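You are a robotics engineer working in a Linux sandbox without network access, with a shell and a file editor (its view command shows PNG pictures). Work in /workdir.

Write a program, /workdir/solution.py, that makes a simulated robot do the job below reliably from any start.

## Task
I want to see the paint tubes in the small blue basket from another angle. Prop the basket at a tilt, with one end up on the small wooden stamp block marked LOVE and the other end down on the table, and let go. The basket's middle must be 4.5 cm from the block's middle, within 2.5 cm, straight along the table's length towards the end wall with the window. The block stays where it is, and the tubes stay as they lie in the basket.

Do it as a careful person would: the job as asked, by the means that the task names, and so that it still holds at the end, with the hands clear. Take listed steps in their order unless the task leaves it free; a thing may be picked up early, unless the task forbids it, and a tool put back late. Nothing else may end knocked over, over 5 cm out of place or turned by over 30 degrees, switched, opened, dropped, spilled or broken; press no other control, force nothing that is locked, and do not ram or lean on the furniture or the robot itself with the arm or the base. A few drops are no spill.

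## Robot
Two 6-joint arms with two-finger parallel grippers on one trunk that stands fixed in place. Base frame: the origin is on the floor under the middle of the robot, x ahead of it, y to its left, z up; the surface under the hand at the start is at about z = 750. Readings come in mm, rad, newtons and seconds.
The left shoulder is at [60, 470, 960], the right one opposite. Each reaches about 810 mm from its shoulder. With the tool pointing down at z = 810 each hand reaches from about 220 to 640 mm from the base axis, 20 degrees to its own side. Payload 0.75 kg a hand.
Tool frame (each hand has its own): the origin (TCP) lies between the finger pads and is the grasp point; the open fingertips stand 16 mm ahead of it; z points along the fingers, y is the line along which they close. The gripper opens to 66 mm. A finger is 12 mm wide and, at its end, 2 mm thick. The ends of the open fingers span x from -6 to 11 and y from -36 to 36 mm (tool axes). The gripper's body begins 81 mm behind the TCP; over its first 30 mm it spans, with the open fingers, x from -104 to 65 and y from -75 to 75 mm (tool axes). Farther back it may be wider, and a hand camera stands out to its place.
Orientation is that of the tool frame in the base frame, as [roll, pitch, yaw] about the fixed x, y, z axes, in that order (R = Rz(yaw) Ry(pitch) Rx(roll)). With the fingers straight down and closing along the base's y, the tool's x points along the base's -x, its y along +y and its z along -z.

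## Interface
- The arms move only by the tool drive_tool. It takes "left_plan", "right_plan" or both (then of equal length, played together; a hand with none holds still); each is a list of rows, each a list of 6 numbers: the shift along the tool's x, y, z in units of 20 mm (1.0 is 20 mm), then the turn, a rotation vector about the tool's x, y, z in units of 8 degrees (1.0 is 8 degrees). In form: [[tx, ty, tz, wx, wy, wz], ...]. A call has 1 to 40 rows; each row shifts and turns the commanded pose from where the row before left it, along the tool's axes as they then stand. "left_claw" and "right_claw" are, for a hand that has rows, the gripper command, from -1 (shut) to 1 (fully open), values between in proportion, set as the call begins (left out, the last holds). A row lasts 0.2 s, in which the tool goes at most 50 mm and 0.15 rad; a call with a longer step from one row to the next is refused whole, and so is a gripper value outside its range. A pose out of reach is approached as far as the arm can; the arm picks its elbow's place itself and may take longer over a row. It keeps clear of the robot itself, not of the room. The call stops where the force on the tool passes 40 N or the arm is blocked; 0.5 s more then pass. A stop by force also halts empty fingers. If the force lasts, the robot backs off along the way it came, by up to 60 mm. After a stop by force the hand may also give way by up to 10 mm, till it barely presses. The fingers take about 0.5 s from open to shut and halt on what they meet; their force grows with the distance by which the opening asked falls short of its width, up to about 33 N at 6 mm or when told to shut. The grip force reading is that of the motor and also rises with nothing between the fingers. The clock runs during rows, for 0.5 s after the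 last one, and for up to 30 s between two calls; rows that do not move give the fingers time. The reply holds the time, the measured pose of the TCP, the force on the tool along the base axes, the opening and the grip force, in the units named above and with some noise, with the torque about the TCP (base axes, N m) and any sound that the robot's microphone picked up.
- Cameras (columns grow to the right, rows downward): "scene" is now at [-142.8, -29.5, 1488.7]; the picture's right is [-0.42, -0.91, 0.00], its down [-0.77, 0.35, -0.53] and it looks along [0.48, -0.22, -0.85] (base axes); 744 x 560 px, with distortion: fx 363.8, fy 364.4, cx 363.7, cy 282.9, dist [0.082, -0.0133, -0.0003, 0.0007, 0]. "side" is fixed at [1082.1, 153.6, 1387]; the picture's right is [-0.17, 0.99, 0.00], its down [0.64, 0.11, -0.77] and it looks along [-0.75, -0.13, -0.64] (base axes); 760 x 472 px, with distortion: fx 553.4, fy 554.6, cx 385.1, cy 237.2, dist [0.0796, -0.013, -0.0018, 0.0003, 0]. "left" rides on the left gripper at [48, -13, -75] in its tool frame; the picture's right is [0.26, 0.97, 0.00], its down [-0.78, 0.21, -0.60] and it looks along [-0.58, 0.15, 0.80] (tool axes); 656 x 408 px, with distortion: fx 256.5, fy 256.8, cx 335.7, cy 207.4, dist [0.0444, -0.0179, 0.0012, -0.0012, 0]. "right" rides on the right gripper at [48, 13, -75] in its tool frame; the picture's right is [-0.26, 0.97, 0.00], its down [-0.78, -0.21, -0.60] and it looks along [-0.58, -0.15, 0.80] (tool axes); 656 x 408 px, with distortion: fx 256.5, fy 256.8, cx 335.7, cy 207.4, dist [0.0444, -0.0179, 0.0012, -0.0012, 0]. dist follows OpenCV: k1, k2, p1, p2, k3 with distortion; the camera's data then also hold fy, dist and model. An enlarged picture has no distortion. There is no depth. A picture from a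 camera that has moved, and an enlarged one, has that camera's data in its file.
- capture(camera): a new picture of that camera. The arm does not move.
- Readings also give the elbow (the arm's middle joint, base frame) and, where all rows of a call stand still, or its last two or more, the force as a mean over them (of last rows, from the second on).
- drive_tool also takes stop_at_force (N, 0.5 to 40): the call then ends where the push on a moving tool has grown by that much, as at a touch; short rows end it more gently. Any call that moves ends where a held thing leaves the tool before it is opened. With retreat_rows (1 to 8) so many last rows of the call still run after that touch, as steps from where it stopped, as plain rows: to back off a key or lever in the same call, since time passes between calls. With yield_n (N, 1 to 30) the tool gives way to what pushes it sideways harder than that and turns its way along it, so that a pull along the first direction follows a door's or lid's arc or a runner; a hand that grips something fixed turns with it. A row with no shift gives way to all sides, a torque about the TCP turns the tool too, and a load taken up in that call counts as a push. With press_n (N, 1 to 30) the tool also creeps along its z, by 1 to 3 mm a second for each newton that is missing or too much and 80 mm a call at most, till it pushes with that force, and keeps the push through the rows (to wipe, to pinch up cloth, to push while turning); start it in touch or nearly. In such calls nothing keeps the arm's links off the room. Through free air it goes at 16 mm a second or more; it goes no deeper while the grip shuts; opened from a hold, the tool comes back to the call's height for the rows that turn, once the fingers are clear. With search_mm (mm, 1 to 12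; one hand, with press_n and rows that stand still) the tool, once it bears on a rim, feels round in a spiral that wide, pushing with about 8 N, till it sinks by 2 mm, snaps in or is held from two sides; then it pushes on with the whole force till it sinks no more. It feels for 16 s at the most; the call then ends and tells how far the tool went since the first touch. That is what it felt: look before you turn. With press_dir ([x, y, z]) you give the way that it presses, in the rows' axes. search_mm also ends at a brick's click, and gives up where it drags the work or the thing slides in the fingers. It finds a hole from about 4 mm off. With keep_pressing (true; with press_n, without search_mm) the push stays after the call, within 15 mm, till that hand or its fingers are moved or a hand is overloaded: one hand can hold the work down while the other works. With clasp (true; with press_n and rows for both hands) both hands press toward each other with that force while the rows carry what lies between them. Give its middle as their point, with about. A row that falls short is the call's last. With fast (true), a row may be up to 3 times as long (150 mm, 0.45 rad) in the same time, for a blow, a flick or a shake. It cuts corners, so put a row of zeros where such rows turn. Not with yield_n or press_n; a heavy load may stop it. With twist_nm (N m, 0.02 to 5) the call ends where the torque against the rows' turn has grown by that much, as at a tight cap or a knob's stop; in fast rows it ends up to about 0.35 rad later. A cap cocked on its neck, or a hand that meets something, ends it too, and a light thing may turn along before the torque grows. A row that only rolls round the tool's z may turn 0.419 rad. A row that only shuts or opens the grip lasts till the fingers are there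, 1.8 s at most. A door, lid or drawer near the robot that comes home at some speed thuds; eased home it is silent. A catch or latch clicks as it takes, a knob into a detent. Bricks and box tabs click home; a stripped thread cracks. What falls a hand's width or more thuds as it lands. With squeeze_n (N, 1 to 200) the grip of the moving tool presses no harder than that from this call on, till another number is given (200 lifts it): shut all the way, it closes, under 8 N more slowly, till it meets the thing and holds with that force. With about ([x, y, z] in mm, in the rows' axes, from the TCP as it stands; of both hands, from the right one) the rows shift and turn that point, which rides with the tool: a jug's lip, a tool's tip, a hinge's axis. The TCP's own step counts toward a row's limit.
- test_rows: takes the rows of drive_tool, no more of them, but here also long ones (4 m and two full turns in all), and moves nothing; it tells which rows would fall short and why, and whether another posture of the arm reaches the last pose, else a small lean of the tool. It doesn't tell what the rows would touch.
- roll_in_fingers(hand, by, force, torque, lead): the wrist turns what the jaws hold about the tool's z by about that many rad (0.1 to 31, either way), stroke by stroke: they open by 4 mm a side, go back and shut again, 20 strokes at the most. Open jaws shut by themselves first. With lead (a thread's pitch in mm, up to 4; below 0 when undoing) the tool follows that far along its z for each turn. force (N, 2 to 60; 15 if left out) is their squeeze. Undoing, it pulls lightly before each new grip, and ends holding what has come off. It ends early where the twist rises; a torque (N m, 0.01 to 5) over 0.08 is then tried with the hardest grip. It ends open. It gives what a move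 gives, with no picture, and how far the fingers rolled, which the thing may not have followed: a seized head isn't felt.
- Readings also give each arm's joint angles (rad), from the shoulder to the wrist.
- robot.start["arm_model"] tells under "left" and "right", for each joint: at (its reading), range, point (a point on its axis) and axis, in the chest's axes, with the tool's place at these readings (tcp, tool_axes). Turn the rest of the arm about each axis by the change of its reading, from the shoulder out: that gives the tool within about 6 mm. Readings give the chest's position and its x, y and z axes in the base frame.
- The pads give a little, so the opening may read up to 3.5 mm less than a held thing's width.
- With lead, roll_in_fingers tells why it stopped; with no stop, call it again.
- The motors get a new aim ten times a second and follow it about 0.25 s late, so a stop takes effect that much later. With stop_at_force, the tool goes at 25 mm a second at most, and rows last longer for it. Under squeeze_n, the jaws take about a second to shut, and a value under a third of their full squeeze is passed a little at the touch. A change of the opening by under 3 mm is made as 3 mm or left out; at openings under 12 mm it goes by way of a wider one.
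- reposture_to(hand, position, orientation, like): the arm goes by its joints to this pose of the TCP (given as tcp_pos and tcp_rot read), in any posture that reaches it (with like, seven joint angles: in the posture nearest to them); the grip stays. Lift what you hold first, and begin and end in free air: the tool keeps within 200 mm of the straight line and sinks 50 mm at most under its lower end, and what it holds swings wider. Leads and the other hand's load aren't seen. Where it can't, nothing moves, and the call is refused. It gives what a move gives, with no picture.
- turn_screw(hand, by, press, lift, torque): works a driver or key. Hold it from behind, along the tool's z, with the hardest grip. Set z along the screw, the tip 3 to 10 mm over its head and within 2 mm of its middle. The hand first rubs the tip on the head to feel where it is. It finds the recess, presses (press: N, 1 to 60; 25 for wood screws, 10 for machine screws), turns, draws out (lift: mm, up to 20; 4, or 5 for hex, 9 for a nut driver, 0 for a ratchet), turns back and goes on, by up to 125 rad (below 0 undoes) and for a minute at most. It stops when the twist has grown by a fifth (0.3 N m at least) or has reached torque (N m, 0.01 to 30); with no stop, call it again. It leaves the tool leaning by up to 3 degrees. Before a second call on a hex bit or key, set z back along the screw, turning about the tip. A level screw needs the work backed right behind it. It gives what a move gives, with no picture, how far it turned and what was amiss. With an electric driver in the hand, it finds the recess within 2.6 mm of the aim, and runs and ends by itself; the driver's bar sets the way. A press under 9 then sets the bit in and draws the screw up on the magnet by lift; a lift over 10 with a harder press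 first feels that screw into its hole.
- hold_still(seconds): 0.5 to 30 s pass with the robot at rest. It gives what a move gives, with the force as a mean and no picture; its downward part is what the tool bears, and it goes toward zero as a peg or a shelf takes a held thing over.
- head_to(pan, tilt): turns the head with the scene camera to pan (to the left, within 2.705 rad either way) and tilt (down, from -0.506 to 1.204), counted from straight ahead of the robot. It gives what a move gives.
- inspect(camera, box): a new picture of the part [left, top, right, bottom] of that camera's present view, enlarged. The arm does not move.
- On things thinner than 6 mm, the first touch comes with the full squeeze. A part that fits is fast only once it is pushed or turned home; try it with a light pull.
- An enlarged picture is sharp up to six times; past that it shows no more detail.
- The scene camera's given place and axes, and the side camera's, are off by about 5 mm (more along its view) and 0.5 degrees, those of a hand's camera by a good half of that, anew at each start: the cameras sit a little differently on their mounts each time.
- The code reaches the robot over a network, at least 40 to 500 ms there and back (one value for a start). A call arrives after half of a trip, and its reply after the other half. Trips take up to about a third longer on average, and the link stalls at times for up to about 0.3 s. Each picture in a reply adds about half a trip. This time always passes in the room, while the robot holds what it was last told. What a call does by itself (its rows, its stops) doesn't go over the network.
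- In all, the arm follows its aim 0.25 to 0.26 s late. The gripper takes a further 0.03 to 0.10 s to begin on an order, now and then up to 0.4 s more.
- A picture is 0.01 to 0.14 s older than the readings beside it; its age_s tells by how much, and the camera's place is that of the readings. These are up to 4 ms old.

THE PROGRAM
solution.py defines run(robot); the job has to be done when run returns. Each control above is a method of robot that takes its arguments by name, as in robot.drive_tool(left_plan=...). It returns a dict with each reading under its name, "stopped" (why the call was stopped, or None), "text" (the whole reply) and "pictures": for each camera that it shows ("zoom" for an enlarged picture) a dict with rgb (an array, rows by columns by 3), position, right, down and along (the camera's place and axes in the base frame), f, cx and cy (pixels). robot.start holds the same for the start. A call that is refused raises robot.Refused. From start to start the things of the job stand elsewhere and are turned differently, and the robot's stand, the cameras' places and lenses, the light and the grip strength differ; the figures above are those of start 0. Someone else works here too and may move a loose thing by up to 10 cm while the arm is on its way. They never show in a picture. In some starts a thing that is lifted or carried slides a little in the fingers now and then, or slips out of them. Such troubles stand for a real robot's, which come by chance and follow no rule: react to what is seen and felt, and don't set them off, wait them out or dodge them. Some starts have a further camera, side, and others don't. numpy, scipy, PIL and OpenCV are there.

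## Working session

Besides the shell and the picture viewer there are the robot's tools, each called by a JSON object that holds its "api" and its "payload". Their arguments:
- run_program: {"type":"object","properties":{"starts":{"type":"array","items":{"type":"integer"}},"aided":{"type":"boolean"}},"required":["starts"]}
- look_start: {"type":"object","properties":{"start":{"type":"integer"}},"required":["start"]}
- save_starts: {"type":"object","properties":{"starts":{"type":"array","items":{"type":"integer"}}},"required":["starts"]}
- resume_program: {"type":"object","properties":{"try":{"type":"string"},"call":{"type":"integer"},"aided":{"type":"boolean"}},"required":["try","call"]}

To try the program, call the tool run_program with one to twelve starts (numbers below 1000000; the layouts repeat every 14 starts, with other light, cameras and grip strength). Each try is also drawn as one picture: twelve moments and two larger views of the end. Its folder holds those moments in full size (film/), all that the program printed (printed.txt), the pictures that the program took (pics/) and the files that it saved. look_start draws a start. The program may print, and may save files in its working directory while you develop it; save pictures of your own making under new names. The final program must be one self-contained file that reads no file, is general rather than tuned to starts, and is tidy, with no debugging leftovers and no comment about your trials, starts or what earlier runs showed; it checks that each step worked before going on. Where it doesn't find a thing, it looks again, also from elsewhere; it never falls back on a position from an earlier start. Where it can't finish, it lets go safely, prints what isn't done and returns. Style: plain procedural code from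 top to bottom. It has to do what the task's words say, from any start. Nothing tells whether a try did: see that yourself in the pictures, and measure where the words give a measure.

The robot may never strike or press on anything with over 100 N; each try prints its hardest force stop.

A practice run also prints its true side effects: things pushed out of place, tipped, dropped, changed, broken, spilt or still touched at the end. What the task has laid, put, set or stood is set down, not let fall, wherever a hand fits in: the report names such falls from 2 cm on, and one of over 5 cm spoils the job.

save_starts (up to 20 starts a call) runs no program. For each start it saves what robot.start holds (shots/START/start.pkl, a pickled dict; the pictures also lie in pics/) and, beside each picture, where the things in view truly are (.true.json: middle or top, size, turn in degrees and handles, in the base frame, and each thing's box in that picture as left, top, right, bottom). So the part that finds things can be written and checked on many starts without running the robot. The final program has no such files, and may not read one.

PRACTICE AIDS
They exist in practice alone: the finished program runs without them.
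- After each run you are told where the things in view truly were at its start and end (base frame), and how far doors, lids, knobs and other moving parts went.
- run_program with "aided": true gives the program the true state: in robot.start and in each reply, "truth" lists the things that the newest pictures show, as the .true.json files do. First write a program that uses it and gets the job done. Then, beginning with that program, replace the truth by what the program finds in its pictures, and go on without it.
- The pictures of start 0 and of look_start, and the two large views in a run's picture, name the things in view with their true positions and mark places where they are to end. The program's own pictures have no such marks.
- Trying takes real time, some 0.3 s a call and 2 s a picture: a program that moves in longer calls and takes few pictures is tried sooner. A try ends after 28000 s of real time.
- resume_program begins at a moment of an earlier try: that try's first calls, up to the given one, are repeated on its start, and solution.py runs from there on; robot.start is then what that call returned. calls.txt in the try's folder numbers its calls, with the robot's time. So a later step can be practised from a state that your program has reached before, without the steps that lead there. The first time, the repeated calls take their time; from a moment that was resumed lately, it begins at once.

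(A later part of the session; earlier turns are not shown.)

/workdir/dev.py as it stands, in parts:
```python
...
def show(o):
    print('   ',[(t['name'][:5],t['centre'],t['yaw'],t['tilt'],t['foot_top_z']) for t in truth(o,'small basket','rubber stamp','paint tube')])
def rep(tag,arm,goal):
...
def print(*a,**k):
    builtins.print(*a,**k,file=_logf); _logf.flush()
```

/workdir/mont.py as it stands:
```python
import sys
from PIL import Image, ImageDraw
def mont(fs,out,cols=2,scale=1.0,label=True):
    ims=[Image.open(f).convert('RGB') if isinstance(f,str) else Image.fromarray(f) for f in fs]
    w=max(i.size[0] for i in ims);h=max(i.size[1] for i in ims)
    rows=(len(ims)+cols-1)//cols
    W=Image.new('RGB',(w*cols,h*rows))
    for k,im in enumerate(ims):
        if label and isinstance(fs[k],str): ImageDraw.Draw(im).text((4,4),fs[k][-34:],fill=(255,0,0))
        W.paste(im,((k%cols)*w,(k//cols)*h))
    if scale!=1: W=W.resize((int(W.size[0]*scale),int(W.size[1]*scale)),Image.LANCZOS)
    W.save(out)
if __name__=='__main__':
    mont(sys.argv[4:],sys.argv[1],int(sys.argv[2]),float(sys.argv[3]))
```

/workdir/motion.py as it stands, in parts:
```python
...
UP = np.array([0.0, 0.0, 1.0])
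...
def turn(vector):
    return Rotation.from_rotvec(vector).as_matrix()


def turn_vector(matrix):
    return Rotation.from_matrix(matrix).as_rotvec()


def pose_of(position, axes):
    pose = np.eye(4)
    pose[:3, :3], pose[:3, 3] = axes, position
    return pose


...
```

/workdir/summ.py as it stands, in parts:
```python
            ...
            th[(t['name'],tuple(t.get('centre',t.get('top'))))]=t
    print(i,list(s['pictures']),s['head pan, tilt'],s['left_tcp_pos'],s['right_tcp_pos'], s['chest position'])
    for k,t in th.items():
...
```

View /workdir/pics/a.png

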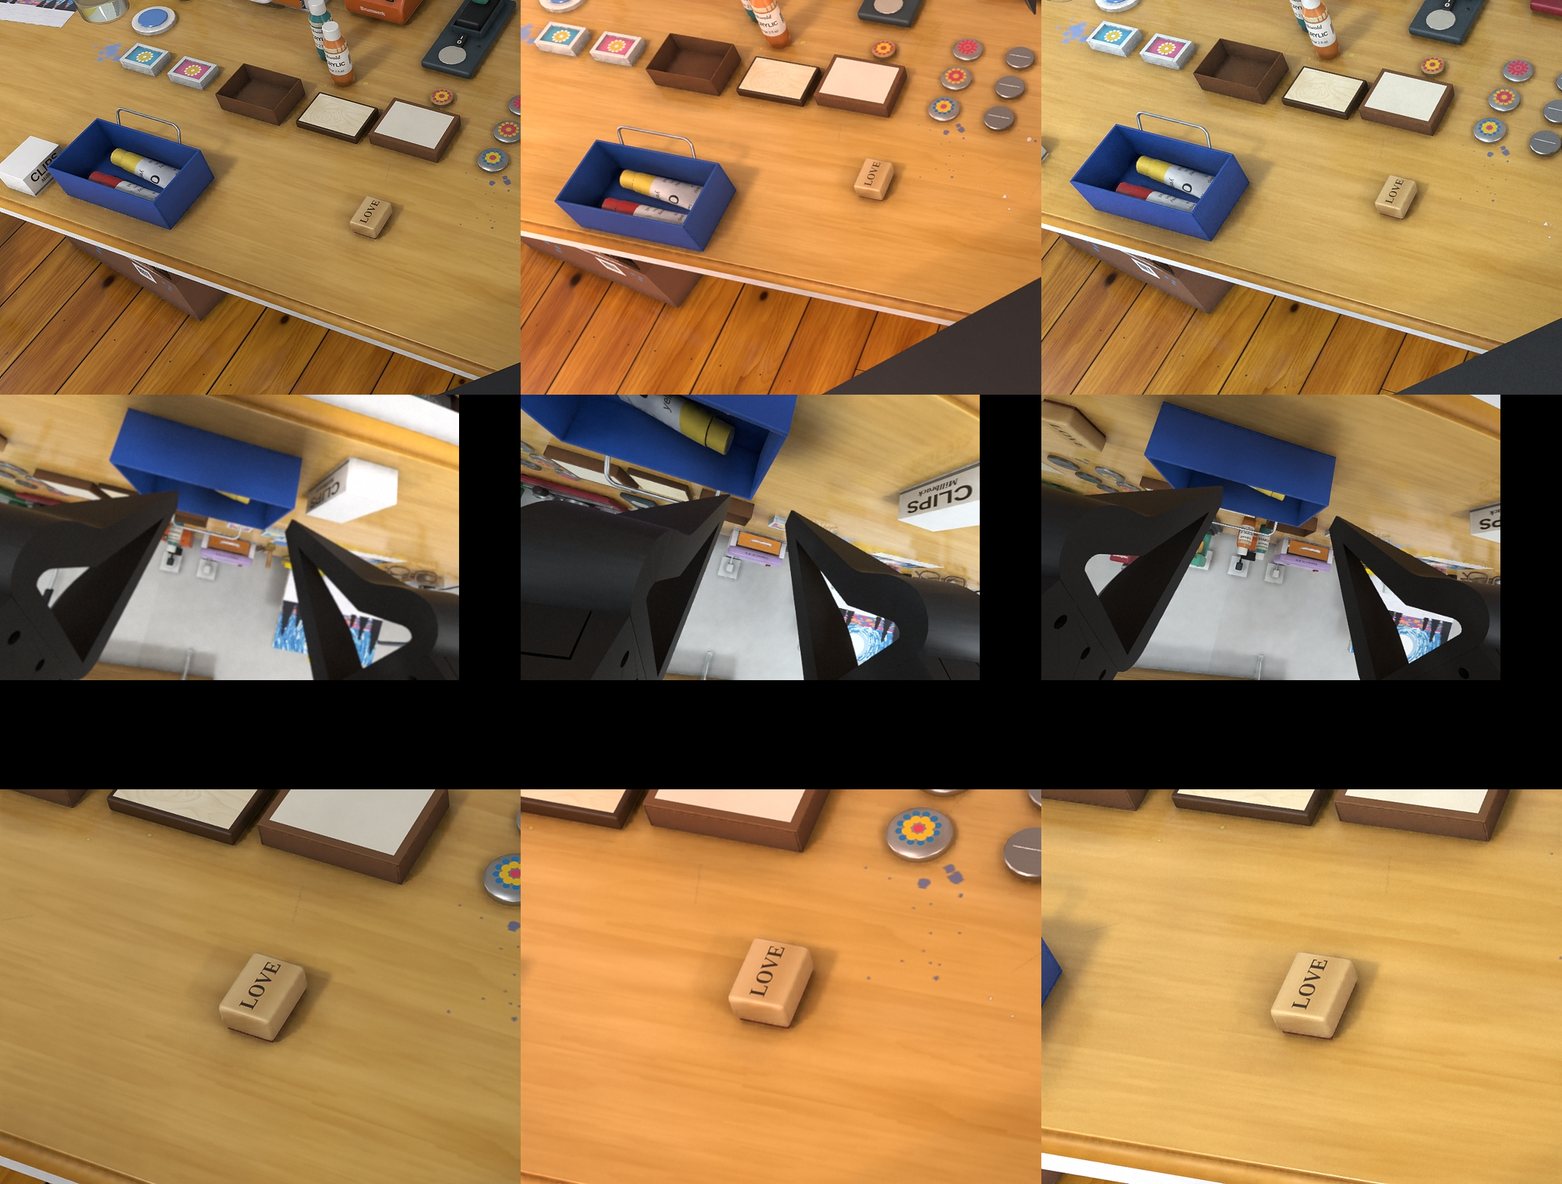

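```bash
cd /workdir; cat > vision.py <<'E'

from scipy.optimize import least_squares
TABLE_Z = 750.0
BASKET = np.array([170.0, 100.0, 55.0])
BEVEL = 1.0
CORNERS = np.array([[x, y, z] for x in (-1, 1) for y in (-1, 1) for z in (-1, 1)])
EDGES = np.array([(i, j) for i in range(8) for j in range(i) if np.sum(CORNERS[i] != CORNERS[j]) == 1])
EDGE_FACES = (CORNERS[EDGES[:, 0]] + CORNERS[EDGES[:, 1]]) // 2


def camera_of(picture):
    axes = np.array([picture["right"], picture["down"], picture["along"]]).T
    lens = np.array([[picture["f"], 0, picture["cx"]], [0, picture.get("fy", picture["f"]), picture["cy"]], [0, 0, 1]])
    return dict(rgb=np.ascontiguousarray(picture["rgb"]), pose=pose_of(picture["position"], turn(turn_vector(axes))),
                lens=lens, dist=np.array(picture.get("dist", np.zeros(5)), float))


def to_pixels(view, points):
    local = (np.reshape(points, (-1, 3)) - view["pose"][:3, 3]) @ view["pose"][:3, :3]
    flat = local[:, :2] / np.maximum(local[:, 2:], 1)
    square = np.minimum(np.sum(flat ** 2, axis=1, keepdims=True), 3)
    bent = flat * (1 + view["dist"][0] * square + view["dist"][1] * square ** 2)
    return bent * np.diag(view["lens"])[:2] + view["lens"][:2, 2]


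def to_rays(view, pixels):
    flat = cv2.undistortPoints(np.reshape(pixels, (-1, 1, 2)).astype(float), view["lens"], view["dist"])[:, 0]
    rays = np.c_[flat, np.ones(len(flat))] @ view["pose"][:3, :3].T
    return rays / np.linalg.norm(rays, axis=1)[:, None]


def on_level(view, pixel, height):
    ray, eye = to_rays(view, pixel)[0], view["pose"][:3, 3]
    return eye + ray * (height - eye[2]) / min(ray[2], -1e-3)


def sample(image, pixels):
    pixels = np.float32(pixels)
    return cv2.remap(image, pixels[..., 0], pixels[..., 1], cv2.INTER_LINEAR, borderMode=cv2.BORDER_REPLICATE)


def blue_mask(rgb):
    smooth = cv2.GaussianBlur(np.float32(rgb), (0, 0), 0.8)
    blueness = (smooth[..., 2] - smooth[..., :2].max(axis=2)) / (smooth[..., 2] + 15)
    return cv2.morphologyEx(np.uint8(blueness > 0.2), cv2.MORPH_OPEN, np.ones((3, 3), np.uint8))


def outline(view, mask):
    contours = [c[:, 0].astype(float) for c in cv2.findContours(mask, cv2.RETR_EXTERNAL, cv2.CHAIN_APPROX_NONE)[0] if len(c) > 30]
    if not contours:
        return np.zeros((0, 2))
    points = np.vstack([c[::2] for c in contours])
    tangents = np.vstack([(np.roll(c, -4, 0) - np.roll(c, 4, 0))[::2] for c in contours])
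    normals = np.c_[-tangents[:, 1], tangents[:, 0]] / (np.linalg.norm(tangents, axis=1)[:, None] + 1e-6)
    steps = np.arange(-3.5, 5.6, 0.5)
    colours = sample(np.float32(view["rgb"]), points[:, None] + steps[:, None] * normals[:, None])
    inner, outer = colours[:, :2].mean(axis=1), colours[:, -2:].mean(axis=1)
    contrast = outer - inner
    share = np.einsum("nsc,nc->ns", colours - inner[:, None], contrast) / (np.sum(contrast ** 2, axis=1)[:, None] + 1)
    offset = steps[0] - 0.25 + 0.5 * np.sum(np.clip((0.75 - share) * 2, 0, 1), axis=1)
    height, width = mask.shape
    good = (outer[:, 0] - outer[:, 2] > 0.25 * outer[:, 0] + 5) | (outer.min(axis=1) > 130)
    good &= np.all((points > 5) & (points < [width - 6, height - 6]), axis=1)
    return (points + offset[:, None] * normals)[good]


def outside_by(pose, eye, rays):
    """How far (mm) each ray passes outside the basket's outline; below zero it passes through the basket."""
    half = BASKET / 2 - BEVEL
    eye = (eye - pose[:3, 3]) @ pose[:3, :3] - [0, 0, BASKET[2] / 2]
    facing = np.sum(EDGE_FACES * eye > half, axis=1) == 1
    first, second = CORNERS[EDGES[facing].T] * half - eye
    normals = np.cross(first, second)
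    normals *= (np.sign(normals @ eye) / np.linalg.norm(normals, axis=1))[:, None]
    angles = rays @ pose[:3, :3] @ normals.T
    distances = np.linalg.norm(first + second, axis=1) / 2
    nearest = angles.argmax(axis=1)
    return angles.max(axis=1) * distances[nearest] - BEVEL, nearest


def nudged(pose, change):
    return pose_of(pose[:3, 3] + change[:3], turn(change[3:] / 100) @ pose[:3, :3])


def fit_outline(view, rays, pose, free, scales):
    eye = view["pose"][:3, 3]
    pick = np.eye(6)[:, free]
    for scale in scales:
        fit = least_squares(lambda x: outside_by(nudged(pose, pick @ x), eye, rays)[0], np.zeros(len(free)),
                            loss="cauchy", f_scale=scale, max_nfev=25, xtol=1e-3, ftol=1e-4)
        pose = nudged(pose, pick @ fit.x)
    return pose, fit
E
cat > an2.py <<'E'
import pickle
exec(open('motion.py').read()+open('vision.py').read())
np.set_printoptions(precision=2,suppress=True,linewidth=200)
data=[]
for i in range(1,13):
    log=dict(pickle.load(open(f'runs/006_start{i}/log.pkl','rb')))
    for tag in('basket','view'):
        o=log[tag]; v=camera_of(list(o['pictures'].values())[0])
        t=[t for t in o['truth'] if t['name']=='small basket'][0]
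        P=pose_of(np.array(t['centre'])+[-5.3,5.3,-39],turn(UP*np.pi/4))
        m=blue_mask(v['rgb']); n,lab,st,_=cv2.connectedComponentsWithStats(m); m=np.uint8(lab==1+st[1:,4].argmax())
        rays=to_rays(v,outline(v,m))
        Q,fit=fit_outline(v,rays,P,[0,1,5],[10]); Q,fit=fit_outline(v,rays,Q,range(6),[3,1,.3])
        data.append((i,tag,v,rays,Q,P))
def report(tag0):
  for i,tag,v,rays,Q,P in data:
    if tag!=tag0: continue
    Q,fit=fit_outline(v,rays,Q,range(6),[.3])
    print(i,tag,len(rays),'med %.2f'%np.median(np.abs(fit.fun)),Q[:3,3]-P[:3,3],np.degrees(turn_vector(Q[:3,:3]@P[:3,:3].T)))
def cost(x):
    global BEVEL
    BASKET[1:]=x[:2]; BEVEL=x[2]
    return sum(fit_outline(v,rays,Q,range(6),[.3])[1].cost for i,tag,v,rays,Q,P in data if tag=='basket')
from scipy.optimize import minimize
r=minimize(cost,[99,54.5,1],method='Nelder-Mead',options=dict(xatol=.03,fatol=.05,initial_simplex=[[99,54.5,1],[100,54.5,1],[99,55.5,1],[99,54.5,.3]])); print(r.x,r.fun); cost(r.x)
report('basket');report('view')
E
time python3 an2.py
```

```text
[99.77 54.74  0.07] 8.089403761853445
1 basket 633 med 0.02 [ 8.51  8.56 11.57] [ 0.1  -0.48  0.29]
2 basket 638 med 0.02 [ 4.34  4.04 -4.72] [ 0.25 -0.22  0.13]
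3 basket 619 med 0.02 [-4.65  6.67  1.25] [-0.36  0.18  0.56]
4 basket 695 med 0.02 [  3.31  -8.04 -17.16] [-0.45  0.23  0.  ]
5 basket 635 med 0.02 [ 4.07 -7.15 -4.76] [ 0.18 -0.02 -0.54]
6 basket 626 med 0.02 [  4.14 -14.18   0.69] [-0.46  0.04 -0.29]
7 basket 693 med 0.02 [ 4.4  -1.52  2.13] [-0.14 -0.4   0.37]
8 basket 606 med 0.02 [-1.15  0.03 -7.52] [0.02 0.32 0.01]
9 basket 619 med 0.02 [-3.5  12.51  6.33] [-0.31 -0.15  0.65]
10 basket 662 med 0.01 [ 7.36  4.   -3.65] [-0.04 -0.2   0.22]
11 basket 674 med 0.02 [  0.24  -2.76 -12.07] [ 0.02  0.23 -0.05]
12 basket 673 med 0.02 [ 6.29 -1.1  -7.66] [ 0.11  0.1  -0.06]
1 view 250 med 0.08 [-23.65 -12.64  -9.78] [ 4.66 -2.31 -5.8 ]
2 view 308 med 0.11 [10.7  12.27  3.67] [ 0.29 -1.48  0.87]
3 view 284 med 0.09 [-1.77  4.89  0.77] [ 1.6  -2.1  -2.44]
4 view 310 med 0.08 [ 0.92 -5.33 -0.1 ] [-2.08  1.64  0.03]
5 view 222 med 0.09 [-15.66  -9.4  -11.64] [ 1.92  0.02 -3.48]
6 view 276 med 0.07 [ -1.59 -17.    -2.  ] [ 0.74 -0.34 -3.64]
7 view 309 med 0.07 [9.6  2.27 3.51] [-0.25 -1.3   0.62]
8 view 303 med 0.09 [13.12  8.12  5.79] [-0.49 -1.52  2.57]
9 view 293 med 0.09 [  0.35 -13.68   4.3 ] [-3.28  2.61  1.56]
10 view 268 med 0.08 [ 2.22  4.89 -2.1 ] [ 2.1  -2.53 -2.07]
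11 view 246 med 0.09 [-9.26 -6.72 -9.89] [ 4.02 -2.84 -4.46]
12 view 235 med 0.11 [ -8.03 -14.57 -10.37] [ 2.24 -1.5  -4.88]
real	0m7.272s
user	0m6.939s
sys	0m0.247s
```

```bash
cd /workdir; sed -i 's/^BEVEL = 1.0/BEVEL = 0.0/; s/\[170.0, 100.0, 55.0\]/[170.0, 99.8, 54.8]/' vision.py; cat > an3.py <<'E'
import pickle
exec(open('motion.py').read()+open('vision.py').read())
np.set_printoptions(precision=1,suppress=True,linewidth=200)
for tag,cam,o in pickle.load(open('runs/005_start0/log.pkl','rb')):
    if cam=='side': continue
    v=camera_of(list(o['pictures'].values())[0])
    t=[t for t in o['truth'] if t['name']=='small basket'][0]
    P=pose_of(np.array(t['centre'])+[-5.3,5.3,-39],turn(UP*np.pi/4))
    m=blue_mask(v['rgb']); px=outline(v,m); rays=to_rays(v,px)
    rays=rays[np.abs(outside_by(P,v['pose'][:3,3],rays)[0])<25]
    Q,fit=fit_outline(v,rays,P,[0,1,5],[5]); Q,fit=fit_outline(v,rays,Q,range(6),[3,1,.3])
    ok=np.abs(fit.fun)<.5; J=fit.jac[ok]; sd=np.sqrt(np.diag(np.linalg.inv(J.T@J+1e-6*np.eye(6))))
    print(tag,cam,len(rays),ok.sum(),'med %.2f'%np.median(np.abs(fit.fun)),Q[:3,3]-P[:3,3],np.degrees(turn_vector(Q[:3,:3]@P[:3,:3].T)),t['tilt'],'sd',sd)
ims=[]
for i in range(1,13):
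    log=dict(pickle.load(open(f'runs/006_start{i}/log.pkl','rb')))
    o=log['basket']; v=camera_of(o['pictures']['zoom'])
    t=[t for t in o['truth'] if t['name']=='small basket'][0]
    P=pose_of(np.array(t['centre'])+[-5.3,5.3,-39],turn(UP*np.pi/4))
    m=blue_mask(v['rgb']); n,lab,st,_=cv2.connectedComponentsWithStats(m); m=np.uint8(lab==1+st[1:,4].argmax())
    rays=to_rays(v,outline(v,m)); Q,fit=fit_outline(v,rays,P,[0,1,5],[10]); Q,fit=fit_outline(v,rays,Q,range(6),[3,1,.3])
    o=log['block']; v=camera_of(o['pictures']['zoom']); v['pose']=P@np.linalg.inv(Q)@v['pose']
    S=np.array([t for t in o['truth'] if t['name']=='rubber stamp'][0]['centre'])+12*UP
    y,x=np.mgrid[-25:25:.2,-32:32:.2]; a=np.array([1,1,0])/2**.5; b=np.cross(UP,a)
    ims.append(sample(v['rgb'],to_pixels(v,S-x[...,None]*b-y[...,None]*a).reshape(*x.shape,2)))
    for k in range(-20,21,10): ims[-1][125+k*5,::6]=(0,0,255); ims[-1][::6,160+k*5]=(0,0,255)
from mont import mont
mont(ims[:8],'pics/a.png',4,1.2)
E
python3 an3.py
```

```text
view scene 563 561 med 0.02 [ 0.4  3.4 -6.1] [0.2 0.4 0.2] 0 sd [0.7 0.2 0.7 0.4 0.3 0.2]
view left 278 256 med 0.13 [ 0.6 -0.9 -9.2] [-0.3  1.8  0.6] 0 sd [0.5 0.2 0.3 0.4 0.7 0.6]
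above left 165 163 med 0.05 [ 0.7  3.  -8.7] [-0.1  2.   0.1] 0 sd [1.6 2.2 1.2 2.9 0.8 3.8]
in scene 513 459 med 0.02 [ 0.3  3.4 -6.1] [0.1 0.4 0.2] 0 sd [0.8 0.3 0.7 0.5 0.3 0.2]
in left 60 59 med 0.03 [ 0.9  3.3 -6.1] [1.3 3.8 0.4] 0 sd [ 4.6  3.9  5.5  7.8 11.9  6.6]
shut left 65 64 med 0.03 [-50.4 -49.8  -4.6] [ 6.1 -2.1  3.8] 0 sd [103.  113.2  13.5  44.6  33.2  25.5]
lift scene 491 474 med 0.02 [-0.4  3.5 -5.7] [-0.3  0.4 -0.1] 0 sd [0.8 0.3 0.7 0.5 0.3 0.2]
lift left 119 115 med 0.06 [ 1.5  2.3 -8. ] [-0.5  1.4  0.2] 0 sd [0.9 0.7 1.1 1.7 2.1 0.7]
lift scene 456 448 med 0.02 [ 0.3  3.  -6.1] [ 0.1  0.7 -0.2] 0 sd [0.8 0.3 0.7 0.4 0.4 0.2]
lift left 121 115 med 0.03 [ 2.2  2.  -7.6] [-0.1  2.1  0. ] 0 sd [1.6 1.1 1.8 3.  3.6 0.8]
carry scene 458 435 med 0.02 [ 1.   1.3 -5.6] [-2.  -0.9 -1. ] 2 sd [0.7 0.2 0.7 0.6 0.4 0.2]
carry left 92 92 med 0.03 [ 3.1  3.5 -6.9] [-0.9  1.1 -0.2] 2 sd [1.2 0.9 1.3 2.5 3.  0.7]
down scene 440 437 med 0.02 [-0.5  3.  -5.9] [ 0.1  0.3 -1.2] 0 sd [0.7 0.2 0.7 0.6 0.4 0.2]
down left 46 46 med 0.02 [-153.3  -61.5   17.6] [11.8  3.4 33.4] 0 sd [847.8 384.7 143.6 127.9  50.2 526.3]
out scene 457 419 med 0.02 [-0.2  3.1 -5.9] [ 0.1  0.3 -1.1] 0 sd [0.8 0.2 0.9 0.5 0.5 0.2]
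out left 228 174 med 0.06 [ 2.6  4.2 -9.9] [2.2 1.7 1.3] 0 sd [1.4 2.7 1.4 4.8 0.8 5.3]
```

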